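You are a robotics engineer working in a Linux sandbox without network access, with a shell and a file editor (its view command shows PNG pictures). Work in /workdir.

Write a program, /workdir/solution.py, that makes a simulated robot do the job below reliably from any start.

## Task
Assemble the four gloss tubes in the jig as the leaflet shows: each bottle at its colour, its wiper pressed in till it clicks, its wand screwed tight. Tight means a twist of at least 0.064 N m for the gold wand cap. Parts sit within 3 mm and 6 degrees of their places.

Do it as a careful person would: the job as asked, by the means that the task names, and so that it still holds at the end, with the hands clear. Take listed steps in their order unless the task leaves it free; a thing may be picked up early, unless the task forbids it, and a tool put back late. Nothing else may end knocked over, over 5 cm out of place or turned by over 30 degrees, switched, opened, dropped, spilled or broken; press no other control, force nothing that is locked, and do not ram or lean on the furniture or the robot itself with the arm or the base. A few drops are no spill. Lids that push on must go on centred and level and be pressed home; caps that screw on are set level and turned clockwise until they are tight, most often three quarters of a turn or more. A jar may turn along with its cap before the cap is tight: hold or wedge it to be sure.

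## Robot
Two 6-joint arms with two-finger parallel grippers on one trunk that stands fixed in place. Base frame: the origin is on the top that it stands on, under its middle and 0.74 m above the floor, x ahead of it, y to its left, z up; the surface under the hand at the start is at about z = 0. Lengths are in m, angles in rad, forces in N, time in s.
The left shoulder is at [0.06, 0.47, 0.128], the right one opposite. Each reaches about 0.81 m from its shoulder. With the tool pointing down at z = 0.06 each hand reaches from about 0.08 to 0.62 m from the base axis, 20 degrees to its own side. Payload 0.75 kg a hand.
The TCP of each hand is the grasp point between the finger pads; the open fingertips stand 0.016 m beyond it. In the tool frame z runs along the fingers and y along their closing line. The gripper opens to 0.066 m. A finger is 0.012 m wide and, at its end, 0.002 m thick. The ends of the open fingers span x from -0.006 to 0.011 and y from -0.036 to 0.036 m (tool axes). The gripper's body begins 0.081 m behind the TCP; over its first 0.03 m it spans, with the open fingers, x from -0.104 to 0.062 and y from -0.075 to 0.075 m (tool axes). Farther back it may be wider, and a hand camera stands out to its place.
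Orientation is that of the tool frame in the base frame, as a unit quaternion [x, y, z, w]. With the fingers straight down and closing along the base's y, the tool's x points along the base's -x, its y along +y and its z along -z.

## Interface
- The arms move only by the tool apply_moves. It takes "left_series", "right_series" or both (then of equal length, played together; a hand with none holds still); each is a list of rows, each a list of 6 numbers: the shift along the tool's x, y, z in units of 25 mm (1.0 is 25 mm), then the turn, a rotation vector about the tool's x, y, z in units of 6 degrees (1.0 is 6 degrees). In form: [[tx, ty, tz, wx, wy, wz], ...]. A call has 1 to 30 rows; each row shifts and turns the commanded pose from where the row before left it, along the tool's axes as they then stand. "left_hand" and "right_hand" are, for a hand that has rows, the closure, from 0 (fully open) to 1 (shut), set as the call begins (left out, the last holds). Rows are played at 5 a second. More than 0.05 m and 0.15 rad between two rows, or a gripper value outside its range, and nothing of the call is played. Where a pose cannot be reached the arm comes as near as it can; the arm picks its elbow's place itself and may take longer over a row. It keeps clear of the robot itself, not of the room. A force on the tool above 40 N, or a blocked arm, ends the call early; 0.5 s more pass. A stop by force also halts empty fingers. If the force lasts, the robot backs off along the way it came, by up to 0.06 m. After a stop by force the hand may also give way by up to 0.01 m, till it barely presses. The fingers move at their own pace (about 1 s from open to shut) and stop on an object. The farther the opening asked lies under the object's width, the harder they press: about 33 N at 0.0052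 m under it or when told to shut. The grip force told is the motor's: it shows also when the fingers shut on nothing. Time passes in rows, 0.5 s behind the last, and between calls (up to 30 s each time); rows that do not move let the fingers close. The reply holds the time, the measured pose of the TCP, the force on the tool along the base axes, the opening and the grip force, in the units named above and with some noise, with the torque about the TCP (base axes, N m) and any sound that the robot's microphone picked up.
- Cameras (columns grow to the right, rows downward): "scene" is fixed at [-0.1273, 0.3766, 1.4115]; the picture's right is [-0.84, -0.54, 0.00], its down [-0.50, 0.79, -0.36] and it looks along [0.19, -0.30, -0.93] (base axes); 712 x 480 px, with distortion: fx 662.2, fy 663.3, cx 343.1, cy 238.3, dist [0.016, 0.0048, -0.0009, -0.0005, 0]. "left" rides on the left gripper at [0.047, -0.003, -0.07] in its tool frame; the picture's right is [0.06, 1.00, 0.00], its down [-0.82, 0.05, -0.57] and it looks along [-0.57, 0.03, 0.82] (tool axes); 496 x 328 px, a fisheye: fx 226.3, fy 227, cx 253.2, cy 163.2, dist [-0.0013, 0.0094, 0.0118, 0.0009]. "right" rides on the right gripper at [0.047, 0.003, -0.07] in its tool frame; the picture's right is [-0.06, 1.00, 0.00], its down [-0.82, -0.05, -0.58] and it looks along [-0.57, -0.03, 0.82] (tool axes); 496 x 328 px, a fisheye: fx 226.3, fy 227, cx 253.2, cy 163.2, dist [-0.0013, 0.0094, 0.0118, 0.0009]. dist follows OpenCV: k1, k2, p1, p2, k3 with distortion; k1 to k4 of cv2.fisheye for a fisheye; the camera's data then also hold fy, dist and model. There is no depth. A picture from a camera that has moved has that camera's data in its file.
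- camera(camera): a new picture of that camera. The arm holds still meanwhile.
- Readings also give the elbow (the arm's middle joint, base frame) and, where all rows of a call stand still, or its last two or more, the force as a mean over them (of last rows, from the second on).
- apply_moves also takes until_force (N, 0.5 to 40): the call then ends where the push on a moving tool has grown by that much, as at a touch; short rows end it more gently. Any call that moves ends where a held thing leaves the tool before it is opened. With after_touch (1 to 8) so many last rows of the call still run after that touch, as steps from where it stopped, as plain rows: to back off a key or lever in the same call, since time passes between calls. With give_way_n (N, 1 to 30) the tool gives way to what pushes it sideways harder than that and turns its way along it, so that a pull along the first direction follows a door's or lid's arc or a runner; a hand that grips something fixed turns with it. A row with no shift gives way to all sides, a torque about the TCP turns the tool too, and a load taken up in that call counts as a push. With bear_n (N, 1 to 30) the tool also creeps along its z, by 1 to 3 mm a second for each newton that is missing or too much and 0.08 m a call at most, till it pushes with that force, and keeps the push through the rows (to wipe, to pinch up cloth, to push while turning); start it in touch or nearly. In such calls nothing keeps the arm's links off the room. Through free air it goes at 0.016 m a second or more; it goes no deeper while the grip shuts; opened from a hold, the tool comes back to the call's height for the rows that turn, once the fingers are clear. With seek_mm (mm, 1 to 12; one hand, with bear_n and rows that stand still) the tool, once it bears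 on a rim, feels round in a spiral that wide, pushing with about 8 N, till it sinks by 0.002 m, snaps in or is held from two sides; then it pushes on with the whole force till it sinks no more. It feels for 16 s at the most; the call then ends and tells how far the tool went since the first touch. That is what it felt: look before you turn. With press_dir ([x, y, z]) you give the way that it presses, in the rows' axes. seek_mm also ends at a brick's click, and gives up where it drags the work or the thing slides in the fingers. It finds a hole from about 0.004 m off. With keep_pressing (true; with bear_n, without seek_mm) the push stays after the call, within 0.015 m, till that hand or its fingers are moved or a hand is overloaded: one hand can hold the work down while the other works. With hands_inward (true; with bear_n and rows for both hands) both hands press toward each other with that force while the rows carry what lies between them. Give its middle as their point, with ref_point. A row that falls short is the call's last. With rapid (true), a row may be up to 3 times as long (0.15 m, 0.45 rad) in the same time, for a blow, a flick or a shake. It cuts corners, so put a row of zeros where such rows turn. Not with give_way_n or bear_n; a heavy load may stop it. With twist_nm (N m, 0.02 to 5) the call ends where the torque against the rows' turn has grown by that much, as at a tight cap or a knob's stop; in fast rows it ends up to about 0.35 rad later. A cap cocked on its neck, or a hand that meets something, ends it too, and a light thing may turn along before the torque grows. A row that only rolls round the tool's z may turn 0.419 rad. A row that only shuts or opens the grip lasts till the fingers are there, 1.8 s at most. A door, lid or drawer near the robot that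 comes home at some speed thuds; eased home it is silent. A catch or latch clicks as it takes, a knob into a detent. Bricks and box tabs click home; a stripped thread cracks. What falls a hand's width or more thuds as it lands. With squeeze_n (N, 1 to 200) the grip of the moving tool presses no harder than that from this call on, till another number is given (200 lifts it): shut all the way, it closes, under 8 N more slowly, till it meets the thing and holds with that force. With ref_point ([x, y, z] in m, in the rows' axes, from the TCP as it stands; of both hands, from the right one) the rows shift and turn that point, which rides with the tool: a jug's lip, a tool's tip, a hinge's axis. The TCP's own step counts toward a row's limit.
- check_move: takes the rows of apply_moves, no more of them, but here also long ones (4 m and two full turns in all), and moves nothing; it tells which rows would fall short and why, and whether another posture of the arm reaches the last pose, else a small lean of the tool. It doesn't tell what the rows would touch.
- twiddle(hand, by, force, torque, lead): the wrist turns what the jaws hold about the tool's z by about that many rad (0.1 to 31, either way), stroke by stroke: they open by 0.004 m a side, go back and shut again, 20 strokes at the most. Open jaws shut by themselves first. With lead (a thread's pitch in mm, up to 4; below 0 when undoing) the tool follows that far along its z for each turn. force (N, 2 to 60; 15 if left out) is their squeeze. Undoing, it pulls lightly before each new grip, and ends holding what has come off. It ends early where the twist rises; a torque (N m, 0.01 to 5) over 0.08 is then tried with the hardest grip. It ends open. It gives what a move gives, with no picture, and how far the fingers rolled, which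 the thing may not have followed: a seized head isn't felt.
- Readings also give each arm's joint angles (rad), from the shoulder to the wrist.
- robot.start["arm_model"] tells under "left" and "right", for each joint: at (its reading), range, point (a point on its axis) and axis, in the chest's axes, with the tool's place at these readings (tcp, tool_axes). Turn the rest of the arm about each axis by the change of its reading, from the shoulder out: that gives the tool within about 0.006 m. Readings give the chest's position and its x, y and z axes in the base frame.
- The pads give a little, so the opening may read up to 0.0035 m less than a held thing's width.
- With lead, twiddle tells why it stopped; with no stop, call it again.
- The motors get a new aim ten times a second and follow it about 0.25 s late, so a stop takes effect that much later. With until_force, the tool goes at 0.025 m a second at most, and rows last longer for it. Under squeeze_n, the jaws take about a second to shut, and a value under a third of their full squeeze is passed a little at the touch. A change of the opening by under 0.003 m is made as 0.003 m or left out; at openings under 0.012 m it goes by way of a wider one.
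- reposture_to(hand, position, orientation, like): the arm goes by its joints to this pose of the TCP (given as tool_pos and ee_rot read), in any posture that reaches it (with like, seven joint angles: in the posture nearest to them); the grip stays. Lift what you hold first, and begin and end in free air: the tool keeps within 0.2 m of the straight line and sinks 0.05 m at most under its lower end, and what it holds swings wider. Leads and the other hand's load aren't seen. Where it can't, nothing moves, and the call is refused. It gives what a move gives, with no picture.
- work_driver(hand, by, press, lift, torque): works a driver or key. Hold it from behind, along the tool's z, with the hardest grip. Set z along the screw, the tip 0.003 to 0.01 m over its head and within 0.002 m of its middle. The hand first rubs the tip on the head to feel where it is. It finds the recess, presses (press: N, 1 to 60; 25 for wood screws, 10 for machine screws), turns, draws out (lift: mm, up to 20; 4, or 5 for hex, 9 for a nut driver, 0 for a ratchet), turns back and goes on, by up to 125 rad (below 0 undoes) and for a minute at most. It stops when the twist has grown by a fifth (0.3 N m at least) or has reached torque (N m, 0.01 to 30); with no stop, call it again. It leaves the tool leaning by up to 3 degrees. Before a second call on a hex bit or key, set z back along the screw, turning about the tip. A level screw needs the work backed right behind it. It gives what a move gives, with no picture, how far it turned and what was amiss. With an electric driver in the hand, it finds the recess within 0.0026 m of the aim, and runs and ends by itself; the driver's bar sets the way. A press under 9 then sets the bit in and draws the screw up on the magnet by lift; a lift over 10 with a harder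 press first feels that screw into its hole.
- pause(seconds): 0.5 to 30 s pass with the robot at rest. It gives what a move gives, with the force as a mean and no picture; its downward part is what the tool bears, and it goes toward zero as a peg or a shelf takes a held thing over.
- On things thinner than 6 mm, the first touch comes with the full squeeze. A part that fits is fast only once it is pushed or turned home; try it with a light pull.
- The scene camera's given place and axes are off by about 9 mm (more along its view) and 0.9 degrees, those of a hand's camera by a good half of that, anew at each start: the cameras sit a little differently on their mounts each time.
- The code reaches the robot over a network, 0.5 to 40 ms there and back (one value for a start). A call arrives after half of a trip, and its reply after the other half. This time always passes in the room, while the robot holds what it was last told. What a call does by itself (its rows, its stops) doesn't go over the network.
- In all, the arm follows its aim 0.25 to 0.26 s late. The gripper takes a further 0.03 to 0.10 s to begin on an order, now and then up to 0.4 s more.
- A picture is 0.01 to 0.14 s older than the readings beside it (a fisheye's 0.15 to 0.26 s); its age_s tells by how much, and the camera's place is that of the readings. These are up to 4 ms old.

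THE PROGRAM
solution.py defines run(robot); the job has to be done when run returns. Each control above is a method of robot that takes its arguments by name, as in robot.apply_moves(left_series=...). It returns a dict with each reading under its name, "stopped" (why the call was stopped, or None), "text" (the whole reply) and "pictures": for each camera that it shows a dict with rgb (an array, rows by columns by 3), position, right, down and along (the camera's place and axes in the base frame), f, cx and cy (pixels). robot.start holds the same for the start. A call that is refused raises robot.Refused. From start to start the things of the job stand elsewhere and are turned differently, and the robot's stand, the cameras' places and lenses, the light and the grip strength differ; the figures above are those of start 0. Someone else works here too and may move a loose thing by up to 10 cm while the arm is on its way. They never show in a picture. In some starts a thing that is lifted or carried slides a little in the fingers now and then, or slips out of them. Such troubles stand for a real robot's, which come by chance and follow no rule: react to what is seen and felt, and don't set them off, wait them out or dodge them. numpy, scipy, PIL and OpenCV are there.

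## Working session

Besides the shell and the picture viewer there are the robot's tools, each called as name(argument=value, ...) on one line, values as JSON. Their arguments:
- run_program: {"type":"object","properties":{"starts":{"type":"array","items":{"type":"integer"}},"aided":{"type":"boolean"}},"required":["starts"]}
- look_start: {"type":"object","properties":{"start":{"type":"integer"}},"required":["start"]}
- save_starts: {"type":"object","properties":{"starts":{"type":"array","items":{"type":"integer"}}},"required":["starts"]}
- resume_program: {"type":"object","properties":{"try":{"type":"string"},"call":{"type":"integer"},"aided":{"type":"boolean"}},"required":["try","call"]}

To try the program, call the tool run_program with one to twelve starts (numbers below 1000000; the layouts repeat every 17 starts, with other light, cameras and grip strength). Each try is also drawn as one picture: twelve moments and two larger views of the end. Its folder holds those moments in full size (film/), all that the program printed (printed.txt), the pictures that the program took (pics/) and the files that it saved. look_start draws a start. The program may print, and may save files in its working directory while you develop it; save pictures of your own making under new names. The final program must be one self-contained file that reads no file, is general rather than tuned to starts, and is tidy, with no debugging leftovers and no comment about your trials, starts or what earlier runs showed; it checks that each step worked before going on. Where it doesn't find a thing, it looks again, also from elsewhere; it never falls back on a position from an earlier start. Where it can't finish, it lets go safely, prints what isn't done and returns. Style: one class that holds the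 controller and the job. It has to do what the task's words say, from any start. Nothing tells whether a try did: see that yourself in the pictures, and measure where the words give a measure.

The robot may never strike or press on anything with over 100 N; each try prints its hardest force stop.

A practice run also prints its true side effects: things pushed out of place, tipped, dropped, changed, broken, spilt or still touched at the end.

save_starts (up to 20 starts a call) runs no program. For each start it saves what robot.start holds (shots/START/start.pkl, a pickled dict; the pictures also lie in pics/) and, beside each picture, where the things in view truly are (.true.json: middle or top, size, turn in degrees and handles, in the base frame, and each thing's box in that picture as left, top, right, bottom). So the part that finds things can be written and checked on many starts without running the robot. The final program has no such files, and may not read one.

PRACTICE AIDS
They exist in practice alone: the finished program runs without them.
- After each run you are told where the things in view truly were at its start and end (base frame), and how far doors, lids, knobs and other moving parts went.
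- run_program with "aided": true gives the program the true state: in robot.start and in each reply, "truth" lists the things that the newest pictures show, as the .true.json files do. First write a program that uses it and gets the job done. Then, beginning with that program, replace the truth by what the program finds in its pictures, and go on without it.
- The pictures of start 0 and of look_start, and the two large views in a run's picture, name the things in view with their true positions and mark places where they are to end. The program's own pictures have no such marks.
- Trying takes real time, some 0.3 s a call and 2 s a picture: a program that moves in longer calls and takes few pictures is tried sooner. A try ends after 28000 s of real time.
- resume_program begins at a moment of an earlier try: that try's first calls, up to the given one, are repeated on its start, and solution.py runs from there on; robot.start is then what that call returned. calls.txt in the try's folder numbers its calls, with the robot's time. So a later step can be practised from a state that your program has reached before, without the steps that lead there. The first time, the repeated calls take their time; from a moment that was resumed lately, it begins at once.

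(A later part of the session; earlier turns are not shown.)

```bash
cd /workdir; cat src/00_head.py src/10_geom.py src/20_world.py
```

```text
"""Assembles four lip-gloss tubes in a jig: bottles, then wipers, then wands.

Lengths are in metres and angles in radians. A pose is a 4 x 4 matrix in the base frame.
A part's z axis points the way that is up in the finished tube.
"""
import collections
import contextlib
import itertools
import re
from types import SimpleNamespace as Record

import cv2
import numpy as np
from numpy.linalg import inv, norm
from scipy.optimize import least_squares
from scipy.spatial.transform import Rotation

MM = 0.001
DEG = np.pi / 180
MM_DEG = np.array([MM] * 3 + [DEG] * 3)  # units of a shift and a turn
UP = np.array([0.0, 0.0, 1.0])
X, Y, Z = 0, 1, 2


# ---------------------------------------------------------------- geometry (all of it takes batches)

def unit(v):
    return v / (norm(v, axis=-1, keepdims=True) + 1e-12)


def turn(axis, angle):
    """Rotation about a coordinate axis."""
    angle = np.asarray(angle, float)
    i, j = (axis + 1) % 3, (axis + 2) % 3
    R = np.zeros(angle.shape + (3, 3))
    R[..., axis, axis] = 1
    R[..., i, i] = R[..., j, j] = np.cos(angle)
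    R[..., j, i], R[..., i, j] = np.sin(angle), -np.sin(angle)
    return R


def rot(vector):
    return Rotation.from_rotvec(vector).as_matrix()


def rotvec(R):
    return Rotation.from_matrix(R).as_rotvec()


def pose(position=(0, 0, 0), R=np.eye(3)):
    position = np.asarray(position, float)
    T = np.zeros(np.broadcast_shapes(position.shape[:-1], R.shape[:-2]) + (4, 4))
    T[..., :3, :3], T[..., :3, 3], T[..., 3, 3] = R, position, 1
    return T


def place(T, points):
    """Points given in the frame T, in the frame that T is given in."""
    return np.asarray(points, float) @ np.swapaxes(T[..., :3, :3], -1, -2) + T[..., None, :3, 3]


def spot(T, point):
    return place(T, [point])[..., 0, :]


def raised(T, height):
    return pose(T[..., :3, 3] + np.multiply.outer(height, UP), T[..., :3, :3])


def levelled(T):
    """A pose as it would be flat on the mat."""
    return pose(T[:3, 3] * [1, 1, 0], turn(Z, np.arctan2(T[1, 0], T[0, 0])))


def between(A, B, step=10 * MM):
    """Poses on the straight way from A (left out) to B."""
    shift, twist = B[:3, 3] - A[:3, 3], rotvec(A[:3, :3].T @ B[:3, :3])
    count = int(max(norm(shift) / step, norm(twist) / 0.1)) + 1
    share = np.arange(1, count + 1)[:, None] / count
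    return pose(A[:3, 3] + share * shift, A[:3, :3] @ rot(share * twist))


def grid(*axes):
    return np.array(list(itertools.product(*axes)), float)


def yaws(step, end=360, begin=0):
    return pose(R=turn(Z, np.arange(begin, end, step) * DEG))


def root(matrix):
    values, vectors = np.linalg.eigh(matrix)
    return (vectors * np.sqrt(np.maximum(values, 0))).T


# ---------------------------------------------------------------- the arms

SIDE = {"left": 1, "right": -1}
OTHER = {"left": "right", "right": "left"}
SHOULDER = {hand: np.array([0.06, 0.47 * side, 0.128]) for hand, side in SIDE.items()}
UPPER_ARM, FOREARM, HAND, ELBOW_BEND = np.hypot(0.3, 0.06), 0.3, 0.2, np.arctan2(0.06, 0.3)
FLANGE_TO_TOOL = turn(Y, np.pi / 2)
TOOL_DOWN = turn(Y, np.pi)
JOINT_LOW = np.array([-2.8, -1.6, 0.5, -2.85, 0.35, -2.9])  # off the stops and the singular postures
JOINT_HIGH = np.array([2.8, 1.1, 2.85, 2.85, 2.08, 2.9])
FULL_OPENING = 66 * MM
PAD = np.array([3.5, 0, 16]) * MM  # the middle of the fingertips' ends, in the tool frame
CAMERA_MOUNT = {"left": pose([0.0475, -0.0029, -0.0703], rot([-0.48971, -0.46059, 1.45974])),
                "right": pose([0.0475, 0.0029, -0.0703], rot([-0.46884, -0.4975, 1.57463]))}
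# A finger's cross sections in mm: z, the range of x, the range of y beyond half the opening.
FINGER = np.array([[16, -1.5, 8.4, 0, 2], [9, -4, 10, 0.7, 5], [0, -7.5, 11.5, 1.6, 8.6], [-12, -12, 14, 2.8, 13.7],
                   [-26, -17, 19, 4.2, 19.5], [-42, -23, 24, 5.8, 26], [-62, -25, 25, 3, 32]])
# The rest of the hand as balls in mm: x, y, z, radius.
HAND_BALLS = np.array([[0, y, -90, 27] for y in (-52, -26, 0, 26, 52)]
                      + [[50, 0, -78, 17], [35, 0, -102, 24], [-45, 0, -110, 26], [0, 0, -128, 42],
                         [0, 0, -165, 40], [0, 0, -200, 40], [-80, 0, -102, 32]]) * MM


def skeleton(hand, q):
    """Tool pose, elbow and wrist at the joint angles q."""
    side, q = -SIDE[hand], np.asarray(q, float)
    waist = turn(Z, side * q[..., 0])
    forearm = waist @ turn(Y, q[..., 1] + q[..., 2] - np.pi / 2)
    elbow = SHOULDER[hand] + UPPER_ARM * (waist @ turn(Y, q[..., 1] + ELBOW_BEND - np.pi / 2))[..., 0]
    wrist = elbow + FOREARM * forearm[..., 0]
    R = forearm @ turn(X, side * q[..., 3]) @ turn(Y, q[..., 4]) @ turn(X, side * q[..., 5]) @ FLANGE_TO_TOOL
    return pose(wrist + HAND * R[..., 2], R), elbow, wrist


def forward(hand, q):
    return skeleton(hand, q)[0]


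def inverse(hand, T):
    """Joint angles for a tool pose; out of reach they show a straight elbow."""
    side = -SIDE[hand]
    x, y, z = np.moveaxis(T[..., :3, 3] - HAND * T[..., :3, 2] - SHOULDER[hand], -1, 0)
    cosine = (x * x + y * y + z * z - UPPER_ARM ** 2 - FOREARM ** 2) / (2 * UPPER_ARM * FOREARM)
    bend, waist = np.arccos(np.clip(cosine, -1, 1)), np.arctan2(y, x)
    shoulder = (np.pi / 2 - ELBOW_BEND - np.arctan2(z, np.hypot(x, y))
                - np.arctan2(FOREARM * np.sin(bend), UPPER_ARM + FOREARM * np.cos(bend)))
    elbow = bend + ELBOW_BEND
    forearm = turn(Z, waist) @ turn(Y, shoulder + elbow - np.pi / 2)
    W = np.swapaxes(forearm, -1, -2) @ T[..., :3, :3] @ FLANGE_TO_TOOL.T
    return np.stack([side * waist, shoulder, elbow, side * np.arctan2(W[..., 1, 0], -W[..., 2, 0]),
                     np.arccos(np.clip(W[..., 0, 0], -1, 1)), side * np.arctan2(W[..., 0, 1], W[..., 0, 2])], -1)


def joint_room(q):
    return np.minimum(q - JOINT_LOW, JOINT_HIGH - q).min(-1)


def finger_corners(opening):
    """The corners of both fingers' cross sections in the tool frame, by finger and section."""
    one = np.array([grid(s[1:3], s[3:5], s[:1]) for s in FINGER]) * MM + [0, opening / 2, 0]
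    return np.array([one * [1, -1, 1], one])


def finger_points(opening):
    """Points all over both fingers."""
    corners = finger_corners(opening)
    rings = np.concatenate([corners, (corners[:, :, :2] + corners[:, :, 2:]) / 2], 2)
    return np.concatenate([rings, (rings[:, 1:] + rings[:, :-1]) / 2], 1).reshape(-1, 3)


def arm_balls(hand, q, balls):
    """Centres and radii of balls that cover the hand and the arm, after those given in the tool frame."""
    T, elbow, wrist = skeleton(hand, q)
    balls = np.vstack([balls, HAND_BALLS])
    links = [elbow + share * (wrist - elbow) for share in np.linspace(0, 0.85, 7)]
    links += [elbow + share * (SHOULDER[hand] - elbow) for share in (0.15, 0.3, 0.45)]
    centres = np.concatenate([place(T, balls[:, :3]), np.stack(links, -2)], -2)
    return centres, np.r_[balls[:, 3], np.full(len(links), 35 * MM)]


def self_clearance(hand, q):
    """Room between the forearm and the block that stands out from the back of the hand."""
    T, elbow, wrist = skeleton(hand, q)
    block, along = spot(T, HAND_BALLS[-1, :3]) - wrist, unit(elbow - wrist)
    nearest = along * np.maximum(np.sum(block * along, -1, keepdims=True), 0)
    return norm(block - nearest, axis=-1) - 55 * MM


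def shoulder_load(hand, q):
    """Rough gravity torque on the shoulder, which its friction grows with."""
    T, elbow, wrist = skeleton(hand, q)
    reach = norm((np.array([wrist, spot(T, [0, 0, -0.1])]) - SHOULDER[hand])[:, :2], axis=1)
    return 2.3 * np.sin(q[1] + ELBOW_BEND) + reach @ [4.6, 7.1]



PARKED = {hand: inverse(hand, pose([0.27, 0.36 * side, 0.24], turn(Z, -0.5 * side) @ TOOL_DOWN)) for hand, side in SIDE.items()}


# ---------------------------------------------------------------- the things (sizes in mm)

def solid(lower, upper, cue=None, spacing=2.0):
    """A convex piece between two rings of corners, whose outline shows in pictures as a step in one cue."""
    lower, upper = corners = np.array([lower, upper], float) * MM
    low, high = corners.min((0, 1)), corners.max((0, 1))
    after, top = np.roll(lower, -1, 0), np.tile(UP, (len(lower), 1))
    sides = unit(np.cross(after - lower, upper - lower))
    edges = []
    for rows in ((lower, after, sides, -top), (upper, np.roll(upper, -1, 0), sides, top),
                 (lower, upper, sides, np.roll(sides, 1, 0))):
        for a, b, one, two in zip(*rows):
            count = round(norm(b - a) / MM / spacing + 0.3) if cue else 0
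            edges += [(a + (b - a) * (i + 0.5) / count, unit(b - a), one, two) for i in range(count)]
    normals = np.vstack([sides, -top[0], top[0]])
    return Record(cue=cue, edges=np.reshape(edges, (-1, 4, 3)), normals=normals, round=len(lower) > 4,
                  levels=np.sum(normals * np.vstack([lower, lower[0], upper[0]]), 1),
                  middle=(low + high) / 2, half=(high - low) / 2)


def oblong(x, y, z):
    return [(x[0], y[0], z), (x[1], y[0], z), (x[1], y[1], z), (x[0], y[1], z)]


def block(x, y, z, cue=None, **options):
    return solid(oblong(x, y, z[0]), oblong(x, y, z[1]), cue, **options)


def drum(radius, z, cue=None, lower_radius=None):
    ring = 1.004 * turn(Z, np.arange(24) * 15 * DEG)[:, :, 0]
    return solid(ring * (lower_radius or radius) + z[0] * UP, ring * radius + z[1] * UP, cue)


def moved(pieces, shift):
    return [Record(cue=piece.cue, edges=piece.edges + np.outer([1, 0, 0, 0], shift), normals=piece.normals, round=piece.round,
                   levels=piece.levels + piece.normals @ shift, middle=piece.middle + shift, half=piece.half)
            for piece in pieces]


def distance(points, pieces, T):
    """How far points are from a thing."""
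    local, gaps = (points - T[:3, 3]) @ T[:3, :3], []
    for piece in pieces:
        if piece.round:
            x, y, z = np.moveaxis(local - piece.middle, -1, 0)
            outside = np.stack([np.hypot(x, y), np.abs(z)], -1) - piece.half[1:]
        else:
            outside = local @ piece.normals.T - piece.levels
        gaps.append(norm(np.maximum(outside, 0), axis=-1) + np.minimum(outside.max(-1), 0))
    return np.min(gaps, 0)


def balls_around(pieces, T):
    """Balls (centre, radius) that cover a slender thing."""
    balls = np.array([[*(piece.middle + share * piece.half * UP), norm(piece.half[:1 if piece.round else 2])]
                      for piece in pieces for share in (-1, 0, 1)])
    return np.c_[place(T, balls[:, :3]), balls[:, 3]]


COLOURS = ("purple", "orange", "red", "pink")
POCKET_Y = dict(zip(COLOURS, (-87, -29, 29, 87)))
POCKETS = {colour: np.array([8, y, 10]) * MM for colour, y in POCKET_Y.items()}  # their floors, in the jig's frame
TENT = oblong((-94, 96), (-210, 210), 0), oblong((42, 48), (-210, 210), 265)
SHAPES = {
    "jig": [block((-33, 33), (-120, 120), (0, 34)),
            block((-33, 33), (-120, 120), (33.9, 34), "bright", spacing=5)]
    + [block((-28.2, -13.5), (y - 16.5, y + 16.5), (33.9, 34), colour, spacing=7) for colour, y in POCKET_Y.items()],
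    "rack": [block((-57.5, 57.5), (-105, 105), (0, 8), "solid", spacing=10),
             block((27.5, 57.5), (-105, 105), (0, 68), "solid", spacing=10),
             block((27.5, 57.5), (-105, 105), (67.9, 68), "bright", spacing=10)],
    "board": [block((-60, 60), (-60, 60), (0, 16), "solid", spacing=8),
              block((-60, 60), (-60, 60), (15.9, 16), "bright", spacing=8)],
    "leaflet": [solid(*TENT, "solid", spacing=16)],
    "wiper": [drum(6, (0, 11.3), "solid"), drum(7.9, (11.3, 12.5), "bright"), drum(5.25, (12.4, 12.5), "dark"),
              drum(3, (0, 0.1), "dark")],
    "wand": [drum(11, (0, 31), "gold"), drum(2.75, (-50, 0), "bright"), drum(2.75, (-56, -50), "bright", 1)],
    **{colour: [block((-11.8, 11.8), (-11.8, 11.8), (0, 62), colour, spacing=3), drum(7.9, (62, 73), colour),
                drum(6.15, (72.9, 73), "dark")] for colour in COLOURS}}
# What a search goes by: of the leaflet only the front edge stands out against the mat.
TEMPLATES = {**SHAPES, "leaflet": [solid(*TENT), block((-94, -30), (-213, 213), (0, 0.1), "solid", spacing=16)]}
NAMES = {**{kind: kind for kind in SHAPES}, **{colour: colour + " bottle" for colour in COLOURS}}
FURNITURE = ("jig", "rack", "board", "leaflet")
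LEVELS = {"rack": (8, 68), "board": (6, 16), "jig": (34,)}  # the heights at which things may rest on them
FIXTURES = [block((-250, 45), (-45, 45), (0, 800))]  # the mast and the arms' feet
FIXTURES += [block(x, (y - half, y + half), (0, top)) for y in (-470, 470)
             for x, half, top in (((-45, 150), 100, 25), ((-5, 125), 65, 110))]
UNSEEN = [block((-300, 800), (-700, 700), (0, 105)), block((400, 800), (-250, 350), (0, 200)),
          block((440, 800), (-250, 350), (0, 270))]  # where things may be before they have been seen
AREA = np.array([[-0.1, -0.58], [0.66, 0.58]])  # the corners of the part of the mat that the arms work over


def resting(kind):
    """The ways in which a thing can rest at height 0 with its main piece over the origin, each in all its turns."""
    def stance(tilt, height, turns):
        R = turn(Y, tilt * DEG)
        return turns @ pose(height * MM * UP - R @ SHAPES[kind][0].middle * [1, 1, 0], R)

    if kind == "wiper":
        return [stance(0, 0, yaws(360)), stance(80, 5.9, yaws(20)), stance(180, 12.5, yaws(360))]
    if kind == "wand":
        return [stance(90, 11, yaws(6)), stance(0, 0, yaws(360))]
    if kind in COLOURS:
        return [stance(0, 0, yaws(15, 90)), stance(90, 12, yaws(10))]
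    return [stance(0, 0, {"board": yaws(4, 90), "leaflet": yaws(3, 60, -60)}.get(kind, yaws(4)))]


def middle(kind, T):
    return spot(T, SHAPES[kind][0].middle)


def look_alikes(kind, T):
    """A pose and those that can be mistaken for it: a wiper on its side looks much the same whichever way it points."""
    if kind != "wiper" or abs(T[2, 2]) > 0.7:
        return T[None]
    return pose(middle(kind, T)) @ yaws(30) @ pose(-middle(kind, T)) @ T


def supported(kind, T, stance):
    """A measured pose, put back to the height of the stance that it was found in; only a wand may lie aslant."""
    if kind == "wand":
        return T
    heading = rotvec(T[:3, :3] @ stance[:3, :3].T)[2]
    return pose(middle(kind, T) * [1, 1, 0], turn(Z, heading)) @ pose(-middle(kind, stance) * [1, 1, 0]) @ stance


def pad_pieces(opening):
    """The parts of the fingers whose outline the hand's camera sees."""
    def ring(side, z, x_low, x_high, *y):
        return oblong((x_low, x_high), sorted(side * (np.array(y) + opening / 2 / MM)), z)

    sections = (((-12, -11.75, 13.95, 2.8, 13.7), (16, -1.5, 8.4, 0, 2)), ((-40, -22, 0, 5.6, 14), (-12, -11.75, 5, 2.8, 9)))
    return [solid(ring(side, *lower), ring(side, *upper), "dark") for lower, upper in sections for side in (1, -1)]


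# ---------------------------------------------------------------- how the parts are handled

EMPTY, BOTTLE_IN, WIPER_IN, WIPER_HOME, WAND_IN, TIGHT = range(6)  # the stages of a tube
TO_DO = ("its bottle is not in the jig", "it has no wiper", "its wiper has not clicked home", "it has no wand",
         "its wand is not screwed tight")
WIPER_TOP, CAP_TOP, PITCH = 12.5 * MM, 31 * MM, 3 * MM


def parts_of(colour, stage):
    """The parts of a tube at a stage, with their heights over the pocket's floor."""
    parts = [(colour, 0), ("wiper", (63 if stage == WIPER_IN else 62) * MM), ("wand", (69 if stage == WAND_IN else 63) * MM)]
    return parts[:(0, 1, 2, 2, 3, 3)[stage]]


def assembled(parts):
    return [piece for kind, height in parts for piece in moved(SHAPES[kind], height * UP)]


def holds(leans, heights, depth, width, openings, cost=0.0):
    """Ways to take a part: the fingers lean against its axis, which they meet at a height and reach past by a depth."""
    return [Record(tool=pose(height * MM * UP, turn(Y, lean * DEG) @ TOOL_DOWN) @ pose(depth * MM * UP - PAD), cost=cost,
                   point=PAD - depth * MM * UP, width=width * MM, opening=opening * MM)
            for lean in leans for height in heights for opening in openings]


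# For each kind: its holds, the step of its symmetry, its squeeze, its lowest point, how far the fingers must rise to be
# clear of it, and its heights over its seat where it enters, where it is tried, and where it is let go.
HANDLING = {
    "wiper": Record(holds=holds((0, 15, 30), [11.9], 5, 16, (32, 25)) + holds((50, 62), [11.9], 4, 16, (32, 25), 0.3)
                    + holds((125, 140), [5.5], 2, 12, (30,), 1),
                    step=15, squeeze=15, foot=0, clear=15 * MM, entry=10 * MM, trial=8 * MM, end=2 * MM),
    "wand": Record(holds=holds((0, 61, 70, 84), [16], 6, 22, (38, 29)) + holds((61, 78), (9, 23), 6, 22, (36, 29), 0.5)
                   + holds([48], [16], 6, 22, (36, 29), 1.5) + holds((62, 90), (-9, -18), 3, 5.5, (15,), 2),
                   step=15, squeeze=200, foot=-56 * MM, clear=28 * MM, entry=62 * MM, trial=45 * MM, end=-1 * MM),
    **dict.fromkeys(COLOURS, Record(
        holds=holds((0, 15, 30), [55], 7, 24, (44, 34)) + holds((45, 60, 80), [51], 7, 24, (44, 34), 0.3),
        step=90, squeeze=200, foot=0, clear=35 * MM, entry=24 * MM, trial=13 * MM, end=-3 * MM))}
```

```bash
cd /workdir; cat src/30_vision.py
```

```text
# ---------------------------------------------------------------- pictures

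MAT_COLOUR = np.array([0.62, 1.0, 0.82])
# How things look once the mat has its colour: the logs of red and of blue over green, then the spread along and
# across the way from grey to there.
TINTS = {"mat": (-0.48, -0.2, 0.14, 0.06), "plain": (0.0, -0.03, 0.08, 0.06), "purple": (0.6, 0.85, 0.35, 0.14),
         "orange": (0.62, -0.75, 0.4, 0.13), "red": (1.35, 0.1, 0.35, 0.14), "pink": (0.5, 0.2, 0.14, 0.08),
         "gold": (0.22, -1.2, 0.5, 0.16)}
SHADES = np.array([[0.3, 0.59, 0.11], [0.14, -0.12, -0.02], [-0.05, -0.09, 0.14]], "f4").T  # colour edges are less true
CUES = (*COLOURS, "gold", "solid", "bright", "dark")


def blur(image, sigma):
    return cv2.GaussianBlur(image, (0, 0), sigma)


def sample(image, pixels):
    """An image's values at pixels in any arrangement; nothing outside it."""
    flat = pixels.reshape(-1, 2).astype("f4")
    rows = np.resize(flat, (len(flat) // 512 + 1, 512, 2))
    values = cv2.remap(image, rows, None, cv2.INTER_LINEAR, borderMode=cv2.BORDER_CONSTANT)
    return values.reshape(-1, *image.shape[2:])[:len(flat)].reshape(pixels.shape[:-1] + image.shape[2:])


def mat_colour(pictures):
    """The colour of the green mat as a camera shows it."""
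    rgb = np.vstack([blur(picture["rgb"], 1.5)[::4, ::4].reshape(-1, 3) for picture in pictures]) + 1.0
    green = rgb[(rgb[:, 1] > 1.15 * rgb[:, 0]) & (rgb[:, 1] > rgb[:, 2]) & (rgb[:, 1] > 60)]
    return np.median(green / green[:, 1:2], 0)


def cue_images(rgb):
    """For each cue, how much of it every pixel has."""
    logs = np.log(blur(rgb, 0.8) + 6)
    tint = logs[..., ::2] - logs[..., 1:2]
    odds = {}
    for name, (red, blue, along, across) in TINTS.items():
        way, off = unit(np.array([red, blue], "f4")), tint - np.array([red, blue], "f4")
        odds[name] = (1 + ((off @ way / along) ** 2 + (off[..., ::-1] @ (way * [1, -1]) / across) ** 2) / 6) ** -4
    total = sum(odds.values()) + 0.01
    light = blur(rgb, 0.6).mean(2)
    lit = np.clip(light / 15 - 1.5, 0, 1)
    cues = {name: (odd / total * lit).astype("f4") for name, odd in odds.items()}
    level = 1.5 * np.log(light + 20)
    cues.update(solid=1 - cues["mat"], bright=level, dark=-level)
    return np.array([cues[name] for name in CUES])


def picture_of(picture, balance):
    """A picture's lens, its shades in linear light, and its cues."""
    rgb = (picture["rgb"] * balance).astype("f4")
    return dict(lens=picture, shades=blur((rgb / 255) ** 2.2 @ SHADES, 0.7), cues=cue_images(rgb))


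def project(view, points):
    """Where points show in a fisheye picture."""
    lens, T = view.lens, view.pose.astype(points.dtype)
    x, y, z = np.moveaxis((points - T[:3, 3]) @ T[:3, :3], -1, 0)
    radius = np.sqrt(x * x + y * y) + 1e-9
    angle = np.minimum(np.arctan2(radius, z), 1.5)
    scale = angle * np.polyval(np.array([*lens["dist"][::-1], 1], points.dtype), angle * angle) / radius
    return np.stack([x * scale * lens["f"] + lens["cx"], y * scale * lens["fy"] + lens["cy"]], -1)


def clear_pixels(view, mount, opening):
    """The pixels inside the lens's circle that the fingers don't cover."""
    clear = np.zeros(view.shades.shape[:2], "u1")
    cv2.circle(clear, (round(view.lens["cx"]), round(view.lens["cy"])), 245, 1, -1)
    clear[:3], clear[-3:], clear[:, :3], clear[:, -3:] = 0, 0, 0, 0
    for finger in project(Record(lens=view.lens, pose=mount), finger_corners(opening)):
        for pair in zip(finger, finger[1:]):
            cv2.fillConvexPoly(clear, cv2.convexHull(np.vstack(pair).round().astype("i4")), 0)
    return cv2.erode(clear, np.ones((3, 3))).astype("f4")


def hidden(points, eye, things):
    """Which points lie behind (or inside) things, each given as its pieces and its pose."""
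    covered = np.zeros(len(points), bool)
    for pieces, T in things:
        ends = (np.vstack([points, eye]) - T[:3, 3]) @ T[:3, :3]
        for piece in pieces:
            heights = ends @ piece.normals.T - piece.levels + 0.3 * MM
            if piece.half[2] > 0.3 * MM and heights.min(0).max() < 0:
                here, there = heights[:-1], heights[-1]
                crossing = here / (here - there + 1e-12)
                enter = np.where(here > 0, np.where(there > 0, 2, crossing), 0).max(1)
                covered |= enter < np.where(there > 0, crossing, 1).min(1)
    return covered


def outline(view, pieces, T, others=()):
    """Points of the pieces' outlines that a view shows: in the thing's frame, in the picture, the outward directions
    there, and their cues."""
    edges = np.vstack([piece.edges for piece in pieces])
    cues = np.concatenate([[CUES.index(piece.cue)] * len(piece.edges) for piece in pieces if piece.cue])
    sight = spot(inv(T), view.pose[:3, 3]) - edges[:, 0]
    rim = np.sum(sight * edges[:, 2], 1) * np.sum(sight * edges[:, 3], 1) < 0
    edges, cues = edges[rim], cues[rim]
    points = place(T, edges[:, 0])
    pixels = project(view, points)
    along, out = (project(view, points + MM * way @ T[:3, :3].T) - pixels for way in (edges[:, 1], edges[:, 2] + edges[:, 3]))
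    normals = unit(along)[:, ::-1] * [1, -1]
    normals *= np.sign(np.sum(normals * out, 1, keepdims=True))
    shown = ((sample(view.clear, pixels + 2 * normals) * sample(view.clear, pixels - 2 * normals) > 0.9)
             & ~hidden(points, view.pose[:3, 3], [(pieces, T), *others]))
    return edges[shown, 0], pixels[shown], normals[shown], cues[shown]


def find_edges(view, pixels, normals, cues, reach):
    """Looks along each outward direction for the place where the cue falls. Gives the way there, and how clear it is."""
    steps = np.arange(-reach - 2, reach + 2.1, 0.5)
    line = pixels[:, None] + steps[:, None] * normals[:, None]
    beside = [line + side * normals[:, None, ::-1] * [1, -1] for side in (-0.7, 0.7)]
    layer = cues[:, None, None] * [0, view.cues.shape[1]]
    cue = sum(sample(view.cues.reshape(-1, view.cues.shape[2]), points + layer) for points in beside) / 2
    shades = sum(sample(view.shades, points) for points in beside) / 2
    clear = sample(view.clear, line)
    fall = (cue[:, 1:-7] - cue[:, 7:-1]) * clear[:, 1:-7] * clear[:, 7:-1]
    slope = norm(shades[:, 3:-5] - shades[:, 5:-3], axis=-1)
    steps = steps[4:-4]
    best = np.argmax(np.clip(fall, 0, 0.6) * np.sqrt(slope) * np.exp(-0.5 * (steps / reach) ** 2), 1)[:, None]
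    weights = np.maximum(slope - 0.6 * np.take_along_axis(slope, best, 1), 0) * (np.abs(steps - steps[best]) < 1.6)
    clarity = np.clip(np.take_along_axis(fall, best, 1)[:, 0] / 0.15 - 0.5, 0, 1)
    return weights @ steps / (weights.sum(1) + 1e-9), clarity * (np.abs(steps[best[:, 0]]) < reach)


def nudged(T, frame, step):
    return frame @ pose(step[..., :3], rot(step[..., 3:])) @ inv(frame) @ T


def fit(views, pieces, T, spread, frame=None, reaches=(6, 4, 3, 2, 2), others=(), sway=0.01):
    """Moves a thing till its outline lies on the pictures' edges.

    It may shift and turn by about `spread`, in the axes of `frame`, and each picture may shift by `sway` pixels.
    The result tells the pose, how well it is known, how many points of the outline show, and what share found an edge.
    """
    frame = pose(T[:3, 3]) if frame is None else frame
    prior = np.diag(np.r_[spread, [sway] * 2 * len(views)] ** -2.0)
    step = np.zeros(len(prior))
    for reach in reaches:
        near = nudged(T, frame, step[:6] + 1e-4 * np.eye(7, 6))
        rows = []
        for view, shift in zip(views, np.eye(len(prior))[6:].reshape(len(views), 2, -1)):
            points, pixels, normals, cues = outline(view, pieces, near[6], others)
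            J = normals @ shift
            J[:, :6] = np.sum((project(view, place(near[:6], points)) - pixels) * normals, -1).T / 1e-4
            rows.append((J, *find_edges(view, pixels + shift @ step, normals, cues, reach)))
        J, gaps, clarity = map(np.concatenate, zip(*rows))
        change = np.zeros(len(prior))
        for scale in np.geomspace(reach / 1.5, max(reach / 4, 0.7), 5):
            weights = 0.5 * clarity / (1 + ((gaps - J @ change) / scale) ** 2) ** 2
            known = J.T @ (J * weights[:, None])
            change = np.linalg.solve(known + prior, J.T @ (weights * gaps) - prior @ step)
        step += change
    found = clarity * (np.abs(gaps - J @ change) < 1.1)
    return Record(pose=nudged(T, frame, step[:6]), known=known[:6, :6], shown=len(gaps), share=found.sum() / (len(gaps) + 5))


def plan_of(views, points, cues):
    """The cues at points of the room, as a mean over the views that counts the near ones most."""
    total = np.zeros((len(cues) + 1,) + points.shape[:-1], "f4")
    for view in views:
        squares = np.sum((points - view.pose[:3, 3].astype("f4")) ** 2, -1)
        near = squares < 0.42 ** 2
        if near.any():
            pixels = project(view, points[near])
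            weight = sample(view.clear, pixels) * (0.04 / squares[near]) ** 3
            total[:, near] += [weight * sample(view.cues[CUES.index(cue)], pixels) for cue in cues] + [weight]
    return dict(zip(cues, total[:-1] / np.where(total[-1] > 1e-3, total[-1], np.nan)))


def sweep(views, pieces, stances, centre, extent, cell, count):
    """Slides a thing's outline from above over plans of an area, in each stance. Gives the most telling poses."""
    cues = sorted({"solid", *(piece.cue for piece in pieces if piece.cue)})
    rim = int(max(np.abs(place(stances, piece.edges[:, 0])[..., :2]).max(initial=0) for piece in pieces) / cell) + 4
    nx, ny = (np.asarray(extent) / cell).astype(int)
    floor = np.moveaxis(np.mgrid[-nx - rim:nx + rim + 1, -ny - rim:ny + rim + 1, 0:1][..., 0], 0, -1) * cell + [*centre[:2], 0]
    plans, best, which = {}, np.zeros((2 * nx + 1, 2 * ny + 1), "f4"), 0

    def shifted(cue, point):
        layer = round(point[2] / (2 * cell))
        if layer not in plans:
            plans[layer] = plan_of(views, (floor + UP * layer * 2 * cell).astype("f4"), cues)
        i, j = np.round(point[:2] / cell).astype(int) + rim
        return plans[layer][cue][i:i + 2 * nx + 1, j:j + 2 * ny + 1]

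    for number, T in enumerate(stances):
        marks = []
        for piece in pieces:
            edges = piece.edges @ T[:3, :3].T
            edges = edges[(edges[:, 2, 2] > 0.01) != (edges[:, 3, 2] > 0.01)]
            edges = edges[~hidden(edges[:, 0] + T[:3, 3], T[:3, 3] + 10 * UP, [(pieces, T)])]
            if len(edges) > 7 and np.linalg.eigvalsh(np.cov(edges[:, 0, :2].T))[0] > (1.6 * MM) ** 2:
                edges = edges[np.linspace(0, len(edges) - 1, min(len(edges), 16)).astype(int)]
                points, outward = edges[:, 0] + T[:3, 3], unit((edges[:, 2] + edges[:, 3]) * [1, 1, 0]) * cell * 0.8
                fall = sum(np.fmin(np.fmax(shifted(piece.cue, point - out) - shifted(piece.cue, point + out), 0), 0.5)
                           for point, out in zip(points, outward)) / len(points)
                inside = 0.7 * points[::2] + 0.3 * np.r_[spot(T, piece.middle)[:2], points[:, 2].mean()]
                fill = sum(np.fmin(shifted(piece.cue if piece.cue in TINTS else "solid", point), 1) for point in inside) / len(inside)
                marks.append(np.sqrt(fall) * fill)
        score = (sum(marks) / len(marks)) ** 2 * (0.5 + 0.5 * np.min(marks, 0) / (np.max(marks, 0) + 1e-6))
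        best, which = np.maximum(score, best), np.where(score > best, number, which)
    peaks = np.argwhere((best == cv2.dilate(best, np.ones((7, 7)))) & (best > 0.04))
    peaks = sorted(map(tuple, peaks), key=lambda peak: -best[peak])[:count]
    return [(best[peak], pose(floor[rim:, rim:][peak]) @ stances[which[peak]]) for peak in peaks]


def best_views(views, pieces, T, others, count=5):
    """The views that show a thing best."""
    points = place(T, np.vstack([piece.edges[::7, 0] for piece in pieces]))
    worth = [np.mean(sample(view.clear, project(view, points)) * ~hidden(points, view.pose[:3, 3], others))
             / norm(view.pose[:3, 3] - T[:3, 3]) ** 2 for view in views]
    return [views[i] for i in np.argsort(worth)[::-1][:count] if worth[i] > 0]


def best_fit(views, pieces, starts, spread, point, **options):
    """The best of the fits from several first guesses, each turning about a point of the thing."""
    return max((fit(views, pieces, T, spread, pose(spot(T, point)), **options) for T in starts), key=lambda found: found.share)


def fit_mount(hand, views):
    """Where a camera sits on its hand, from the open fingers, which stay put while the background changes."""
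    rgb = np.percentile([view.lens["rgb"] for view in views], 80, axis=0)
    view = Record(**picture_of({**views[0].lens, "rgb": rgb}, 1), pose=CAMERA_MOUNT[hand], clear=np.ones(rgb.shape[:2], "f4"))
    pieces, spread = pad_pieces(FULL_OPENING), np.array([5 * MM] * 3 + [0.35 * DEG] * 3)
    found = max((fit([view], pieces, pose(shift), spread, view.pose, (12, 8, 5, 3, 2, 2))
                 for shift in grid(*[(-6 * MM, 0, 6 * MM)] * 3)), key=lambda found: found.share)
    return Record(pose=inv(found.pose) @ view.pose, weight=root(found.known + np.diag(spread ** -2)), share=found.share)


def sight_jig(view, centre, extent):
    """The jig as a single picture shows it to its camera, or None."""
    for _, T in sweep([view], SHAPES["jig"], yaws(5), centre, extent, 6 * MM, 1):
        found = fit([view], SHAPES["jig"], T, [15 * MM] * 3 + [4 * DEG] * 3, reaches=(10, 7, 5, 3, 2, 2))
        if found.share > 0.7 and found.shown > 100:
            doubt = inv(found.known + np.eye(6)) + np.diag([0.3 * MM] * 3 + [0.1 * DEG] * 3) ** 2
            return Record(hand=view.hand, joints=view.joints, camera=view.pose, pose=found.pose, weight=root(inv(doubt)),
                          worth=found.share * found.shown)
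    return None


def adjust(sightings, mounts):
    """The joints' offsets, the cameras' mounts and the jig's pose that agree best with all sightings of the jig.

    Also tells for each hand how many of its sightings agree with them.
    """
    def unpack(x):
        arms = {hand: (y[:6], mounts[hand].pose @ pose(y[6:9], rot(y[9:]))) for hand, y in zip(SIDE, x[3:].reshape(2, 12))}
        return arms, pose([x[0], x[1], 0], turn(Z, x[2]))

    def misses(x):
        (arms, jig), rows = unpack(x), []
        for seen in sightings:
            offset, mount = arms[seen.hand]
            T = seen.camera @ inv(forward(seen.hand, seen.joints + offset) @ mount) @ jig
            rows.append(seen.weight @ np.r_[T[:3, 3] - seen.pose[:3, 3], rotvec(T[:3, :3] @ seen.pose[:3, :3].T)])
        for hand, y in zip(SIDE, x[3:].reshape(2, 12)):
            rows += [y[:6] / [0.02, 0.02, 0.02, 0.06, 0.03, 0.06], mounts[hand].weight @ y[6:]]
        return np.concatenate(rows)

    T = max(sightings, key=lambda seen: seen.worth).pose
    result = least_squares(misses, np.r_[T[:2, 3], np.arctan2(T[1, 0], T[0, 0]), np.zeros(24)], loss="soft_l1", x_scale=0.01)
    agreeing = [seen.hand for seen, miss in zip(sightings, result.fun.reshape(-1, 6)) if norm(miss) < 7]
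    return *unpack(result.x), {hand: agreeing.count(hand) for hand in SIDE}
```

```bash
cd /workdir; cat src/50_motion.py
```

```text
# ---------------------------------------------------------------- the job

SURVEY = np.array([(0.36, 0.44), (0.22, 0.47), (0.14, 0.37), (0, 0.36), (0.1, 0.24), (0.3, 0.29), (0.41, 0.21), (0.22, 0.12)])
# The left hand's views of the jig: distance, then slant, bearing and heading in degrees. The right hand's mirror them.
JIG_VIEWS = ((0.27, 0, 0, 0), (0.2, 25, 0, 0), (0.2, 25, 180, 20), (0.23, 30, 90, -90), (0.21, 15, 180, -170),
             (0.24, 48, 60, -100), (0.24, 48, 125, -50))
LIFT = np.array([0, 7, 25, 55, 85]) * MM  # heights over a grasp on the way down to it
LEAST_TWIST = 0.13  # N m beyond the wrist's friction, twice what counts as tight


class Setback(Exception):
    """A step did not work; the job looks again and tries anew."""


class GlossTubeJob:
    def __init__(self, robot):
        self.robot = robot
        self.reading = robot.start
        self.random = np.random.default_rng(0)
        self.arms = {hand: self.new_arm(hand) for hand in SIDE}
        # The furniture and the loose parts; the pose of one that is not `seen` is out of date.
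        self.things = [Record(kind=kind, pieces=SHAPES[kind], pose=None, seen=False, doubts=0)
                       for kind in (*FURNITURE, *COLOURS, *["wiper", "wand"] * len(COLOURS))]
        self.jig = self.things[0]
        self.stages = dict.fromkeys(COLOURS, EMPTY)
        self.unseen = UNSEEN
        self.views = []
        self.hints = []  # kinds of things, with spots to look for them
        self.clicks = 0
        self.tries = 0  # how often the present step has failed

    # ------------------------------------------------------------ controller

    def new_arm(self, hand):
        """What is known of an arm: its calibration, its joints' friction, and the pose that it is aimed at."""
        aim, q = self.read_pose(hand), self.joints(hand)
        if aim[2, 2] < -np.cos(2 * DEG):  # an arm that is aimed straight down sags at its shoulder
            q[1] = np.pi - q[2] - q[4]
            aim = forward(hand, q)
        return Record(offset=np.zeros(6), mount=CAMERA_MOUNT[hand], balance=1, aim=aim, way=np.zeros(6), bias=np.zeros(6),
                      play=np.array([2.5, 9, 5, 2.5, 2.5, 3]) * 1e-3, held=None)

    def read_pose(self, hand):
        return pose(self.reading[hand + "_tool_pos"], Rotation.from_quat(self.reading[hand + "_ee_rot"]).as_matrix())

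    def joints(self, hand):
        return inverse(hand, self.read_pose(hand))

    def opening(self, hand):
        return self.reading[hand + "_grip_width"]

    def tool(self, hand):
        """Where the tool truly is."""
        return forward(hand, self.joints(hand) + self.arms[hand].offset)

    def posture(self, hand, T):
        """What the joints read when the tool truly is at T."""
        return inverse(hand, T) - self.arms[hand].offset

    def play(self, hand, aims, **options):
        """Sends aims as rows. Tells whether all of them were played."""
        arm = self.arms[hand]
        for first in range(0, len(aims), 30):
            chain = np.array([arm.aim, *aims[first:first + 30]])
            steps = inv(chain[:-1]) @ chain[1:]
            rows = np.c_[steps[:, :3, 3] / (25 * MM), rotvec(steps[:, :3, :3]) / (6 * DEG)]
            self.reading = self.robot.apply_moves(**{hand + "_series": rows.tolist()}, **options)
            self.clicks += len(re.findall("heard.*(snap|click)", self.reading["text"]))
            arm.aim = chain[-1]
            if self.reading["stopped"] or "out of reach" in self.reading["text"]:
                arm.aim, arm.way = self.read_pose(hand), np.zeros(6)
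                return False
        return True

    def drive(self, hand, commands, **options):
        """Takes the aim through joint commands, in rows as long as they may be."""
        aims, last = [], inverse(hand, self.arms[hand].aim)
        for command in commands:
            for count in itertools.count(1):
                chain = forward(hand, np.linspace(last, command, count + 1))
                steps = inv(chain[:-1]) @ chain[1:]
                if norm(steps[:, :3, 3], axis=1).max() < 0.045 and norm(rotvec(steps[:, :3, :3]), axis=1).max() < 0.147:
                    break
            aims.extend(chain[1:])
            last = command
        return self.play(hand, aims, **options)

    def lag(self, hand, q):
        """How far a command must lead each joint for the joint to reach q, going its present way."""
        arm = self.arms[hand]
        lead = arm.bias + arm.play * arm.way
        lead[1] += shoulder_load(hand, q) * (0.0014 * arm.way[1] - 0.0012) + 0.002
        return lead

    def follow(self, hand, postures, learn=True, **options):
        """Leads the joints through postures against their friction; free moves teach it more of that friction."""
        arm = self.arms[hand]
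        begin = last = self.joints(hand)
        commands = []
        for q in postures:
            moving = np.abs(q - last) > 0.0025
            arm.way = np.where(moving, np.sign(q - last), arm.way)
            last = np.where(moving, q, last)
            commands.append(q + self.lag(hand, q))
        done = self.drive(hand, commands, **options)
        if done and learn:
            miss = np.clip(postures[-1] - self.joints(hand), -0.01, 0.01) * (np.abs(postures[-1] - begin) > 0.005)
            arm.bias += 0.3 * miss
            arm.play = np.maximum(arm.play + 0.1 * miss * arm.way, 0.001)
        return done

    def glide(self, hand, T, step=15 * MM, **options):
        """Moves the tool straight to T."""
        postures = self.posture(hand, between(self.tool(hand), T, step))
        if joint_room(postures).min() < -0.13:
            raise Setback("a straight move is out of reach")
        return self.follow(hand, postures, **options)

    def miss(self, hand, T, point=PAD):
        """Shift of a point of the tool, and turn, that are still to go to T."""
        now = self.tool(hand)
        return np.r_[spot(T, point) - spot(now, point), rotvec(T[:3, :3] @ now[:3, :3].T)]

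    def settle(self, hand, T, point=PAD, slack=(0.7 * MM, 1.2 * MM), tries=4):
        """Brings a point of the tool to its place at T, moving as few joints as will do."""
        arm = self.arms[hand]
        slack = np.array([slack[0], slack[0], slack[1], DEG, DEG, DEG])
        for _ in range(tries):
            error = self.miss(hand, T, point) / slack
            if np.abs(error).max() < 1:
                return
            q, now = self.joints(hand), self.tool(hand)
            near = forward(hand, q + arm.offset + 1e-4 * np.eye(6))
            J = (np.c_[spot(near, point) - spot(now, point), rotvec(near[:, :3, :3] @ now[:3, :3].T)] / slack).T / 1e-4
            subsets = J * grid(*[(0, 1)] * 6)[1:, None, :]
            across = np.swapaxes(subsets, 1, 2)
            steps = (inv(across @ subsets + 400 * np.eye(6)) @ across) @ error
            doubt = np.where(np.sign(steps) == arm.way, 0.001, 0.002)
            step = steps[np.argmin(np.sum((steps @ J.T - error) ** 2, 1) + np.sum((subsets * doubt[:, None]) ** 2, (1, 2)))]
            turning = (step != 0) & (np.sign(step) != arm.way)
            arm.way = np.where(turning, np.sign(step), arm.way)
            self.drive(hand, [np.where(turning, q + self.lag(hand, q), inverse(hand, arm.aim)) + step])

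    def fingers(self, hand, opening, **options):
        """Opens or shuts the fingers on the spot."""
        self.play(hand, [self.arms[hand].aim], **{hand + "_hand": 1 - opening / FULL_OPENING}, **options)

    def roll(self, hand, angle, advance=0.0, **options):
        """Rolls the hand about the fingers' axis, clockwise as it sees it, while it advances along that axis."""
        shares = np.linspace(0, 1, int(abs(angle) / 0.4) + 2)[1:]
        return self.play(hand, self.arms[hand].aim @ pose(np.outer(shares * advance, UP), turn(Z, shares * angle)), **options)

    def rest(self):
        self.reading = self.robot.pause(seconds=0.5)

    # ------------------------------------------------------------ planning

    def known(self, *left_out):
        """The pieces and poses of the things whose places are known."""
        return [(thing.pieces, thing.pose) for thing in self.things
                if thing.pose is not None and (thing.seen or thing.kind in FURNITURE) and not any(thing is t for t in left_out)]

    def clearance(self, hand, q, opening, ignore=None, floor=0.0, underway=False):
        """How near the arm comes to anything, up to 40 mm, at each of the postures q.

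        When it is under way its load counts too, and the other arm where it stands instead of where it parks.
        """
        arm, other = self.arms[hand], OTHER[hand]
        balls = np.pad(finger_points(opening), ((0, 0), (0, 1)))
        if underway and arm.held:
            balls = np.vstack([balls_around(arm.held.pieces, arm.held.grip), balls])
        centres, radii = arm_balls(hand, q + arm.offset, balls)
        radii[len(balls):] += 5 * MM
        gaps = np.minimum(centres[..., 2] - radii - floor, 40 * MM)
        for pieces, T in self.known(ignore) + [([piece], np.eye(4)) for piece in FIXTURES + self.unseen]:
            ends = np.array([piece.middle + side * piece.half for piece in pieces for side in (-1, 1)])
            away = centres - spot(T, (ends.min(0) + ends.max(0)) / 2)
            near = np.einsum("...i,...i", away, away) < (norm(np.ptp(ends, axis=0)) / 2 + radii + gaps.min(1, keepdims=True)) ** 2
            if near.any():
                gaps[near] = np.minimum(gaps[near], distance(centres[near], pieces, T) - radii[np.nonzero(near)[1]])
        others, sizes = arm_balls(other, self.joints(other) if underway else PARKED[other], [[0, 0, -0.02, 0.04]])
        apart = norm(centres[:, len(balls) - 1:, None] - others, axis=-1) - radii[len(balls) - 1:, None] - sizes - 25 * MM
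        return np.min([gaps.min(1), apart.min((1, 2)), self_clearance(hand, q + arm.offset) + 20 * MM], 0)

    def route(self, hand, goal, opening):
        """Postures by which the arm gets to a goal posture, high over the mat and well clear of everything."""
        begin, held = self.joints(hand), self.arms[hand].held
        options = dict(opening=opening, floor=45 * MM, underway=True)
        ends = np.minimum(self.clearance(hand, np.array([begin, goal]), **options) - 2 * MM, 30 * MM)
        lift = np.array([0, -1, 0.3, 0, 0.3, 0])
        routes = [[begin, goal]]
        for amount in (0.1, 0.2, 0.35, 0.5):
            routes += [[begin, (begin + goal) / 2 + amount * lift, goal], [begin, begin + amount * lift, goal],
                       [begin, goal + amount * lift, goal], [begin, begin + amount * lift, goal + amount * lift, goal]]
        for _ in range(200):
            amounts = self.random.uniform(0.1, 0.6, 2)
            halfway = (begin + goal) / 2 + self.random.normal(0, 0.45, 6) + amounts.mean() * lift
            routes.append([begin, begin + amounts[0] * lift / 2, halfway, goal + amounts[1] * lift / 2, goal])
        for corners in routes:
            corners = [begin, *(np.clip(q, JOINT_LOW, JOINT_HIGH) for q in corners[1:-1]), goal]
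            path = np.vstack([np.linspace(a, b, int(np.abs(b - a).max() / 0.04) + 2) for a, b in zip(corners, corners[1:])])
            if held and held.kind in COLOURS:  # an open bottle stays about upright
                upright = (forward(hand, path) @ held.grip)[:, 2, 2]
                if upright.min() < min(upright[0], upright[-1]) - 0.3:
                    continue
            gone = np.abs(path[:, None] - [begin, goal]).max(-1)
            needed = np.minimum((ends + 0.06 * np.maximum(gone - 0.03, 0)).min(1), 30 * MM)
            if np.all(self.clearance(hand, path, **options) >= needed):
                return corners[1:]
        raise Setback("no free way for the %s arm" % hand)

    def travel(self, hand, goal, opening=None):
        """Goes to a posture through free air, easing in; empty fingers may change their opening on the way."""
        options = {} if opening is None else {hand + "_hand": 1 - opening / FULL_OPENING}
        corners = [self.joints(hand)] + self.route(hand, goal, max(self.opening(hand), opening or 0))
        left = np.abs(goal - corners[-2]).max()
        easing = [goal + (corners[-2] - goal) * rest / left for rest in (0.05, 0.012) if left > 1.3 * rest]
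        if not self.follow(hand, corners[1:-1] + easing + [goal], **options):
            raise Setback("the %s arm was stopped on its way" % hand)

    def park(self, hand):
        if np.abs(PARKED[hand] - self.joints(hand)).max() > 0.1:
            self.travel(hand, PARKED[hand])

    def viewpoint(self, hand, target, distance, slant=0.0, bearing=0.0, heading=None):
        """A free posture from which the camera sees a point from about this distance, slant and bearing."""
        outward = np.arctan2(*(np.asarray(target) - SHOULDER[hand])[1::-1])
        headings = outward + np.arange(-120, 121, 30) * DEG if heading is None else heading + np.arange(-30, 31, 15) * DEG
        yaw, lean_x, lean_y, scale = grid(headings, *[np.arange(-45, 46, 15) * DEG] * 2, (1, 0.8, 1.25)).T
        lean = rot(np.c_[lean_x, lean_y, 0 * yaw]) @ rot(slant * np.array([-np.sin(bearing), np.cos(bearing), 0]))
        R = lean @ turn(Z, yaw) @ turn(Y, 12 * DEG) @ TOOL_DOWN  # puts the point above the fingers in the picture
        eyes = target + lean[:, :, 2] * distance * scale[:, None]
        q = self.posture(hand, pose(eyes - R @ self.arms[hand].mount[:3, 3], R))
        cost = (4 * np.hypot(lean_x, lean_y) + 3 * np.abs(np.log(scale)) + 0.4 * np.abs(q - self.joints(hand)).max(1)
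                + (0.3 if heading is None else 1.5) * np.abs(yaw - np.mean(headings)))
        order = [i for i in np.argsort(cost) if joint_room(q[i]) > 0][:200]
        if order:
            free = self.clearance(hand, q[order], FULL_OPENING, floor=60 * MM, underway=True) > 20 * MM
            if free.any():
                return q[order[np.argmax(free)]]
        return None

    def approaches(self, hand, tools, rises, opening, ignore=None, stay=0.1):
        """How awkward it is to come straight down to each of some tool poses; infinite where it can't be done."""
        q = self.posture(hand, raised(tools[:, None], rises))
        room, lean = joint_room(q).min(1), np.arccos(np.clip(-tools[:, 2, 2], -1, 1))
        cost = lean ** 2 + 3 * np.abs(tools[:, 2, 1]) + np.exp(-room / 0.12) + stay * np.abs(q[:, -1] - self.joints(hand)).max(1)
        able = (room > 0) & (lean < 75 * DEG) & (np.ptp(q, axis=1).max(1) < 1)
        cost[~able] = np.inf
        if able.any():
            gaps = self.clearance(hand, q[able].reshape(-1, 6), opening, ignore).reshape(-1, len(rises))
            cost[able] += np.where(gaps.min(1) > 0.5 * MM, 5 * np.exp(-gaps[:, 1:].min(1) / (4 * MM)), np.inf)
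            tips = place(tools, finger_corners(opening)[:, 0].reshape(-1, 3))
            low = np.isfinite(cost) & (tips[..., 2].min(1) < 10 * MM)
            if low.any():  # keep the fingertips off whatever else lies on the mat
                cost[low] += 2 * np.nan_to_num(plan_of(self.views, tips[low].astype("f4"), ["solid"])["solid"]).mean(1)
        return Record(cost=cost, tools=tools, tops=q[:, -1])

    def choices(self, hand, kind, T, rises, **options):
        """For each hold of a part at T, the approaches to it from all round its axis."""
        way = HANDLING[kind]
        return [self.approaches(hand, T @ yaws(way.step) @ hold.tool, rises, hold.opening, **options) for hold in way.holds]

    def best_grasp(self, hand, kind, takes, leaves):
        """The hold and the approach that suit both ends of a move best; after a failure, chance has a say."""
        grasps = []
        for hold, take, leave in zip(HANDLING[kind].holds, takes, leaves):
            cost = take.cost + np.min(leave.cost + 0.1 * np.abs(take.tops[:, None] - leave.tops).max(-1), 1)
            cost += hold.cost + self.random.uniform(0, 0.4 * self.tries, len(cost))
            i = np.argmin(cost)
            grasps.append(Record(cost=cost[i], hand=hand, hold=hold, tool=take.tools[i], top=take.tops[i], leaves=leaves))
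        return min(grasps, key=lambda grasp: grasp.cost)

    def free_spots(self, near):
        """Some spots of bare mat with room around them, the nearest to a point first."""
        spots = grid(np.arange(0.1, 0.43, 0.02), np.arange(-0.38, 0.39, 0.02), [0])
        disc = grid(*[np.arange(-0.048, 0.05, 0.008)] * 2, [0])
        clutter = plan_of(self.views, (spots[:, None] + disc[norm(disc, axis=1) < 0.05]).astype("f4"), ["solid"])["solid"]
        room = np.min([distance(spots, pieces, T) for pieces, T in self.known() + [(FIXTURES, np.eye(4))]], 0)
        cost = norm(spots - near, axis=1) - 2 * np.minimum(room, 0.1) + 4 * np.nan_to_num(clutter, nan=1).mean(1)
        chosen = []
        for i in np.argsort(cost):
            if room[i] > 0.055 and all(norm(spots[i] - other) > 0.08 for other in chosen):
                chosen.append(spots[i])
        return chosen[:8]

    def resting_places(self, kind, near):
        """Poses in which a part can be set down on the mat, to be taken again."""
        stances = resting(kind)
        stances = [*stances[0][::15], *(stances[1][::6] if kind == "wiper" else [])]
        return [pose(free) @ stance for free in self.free_spots(near) for stance in stances]
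```

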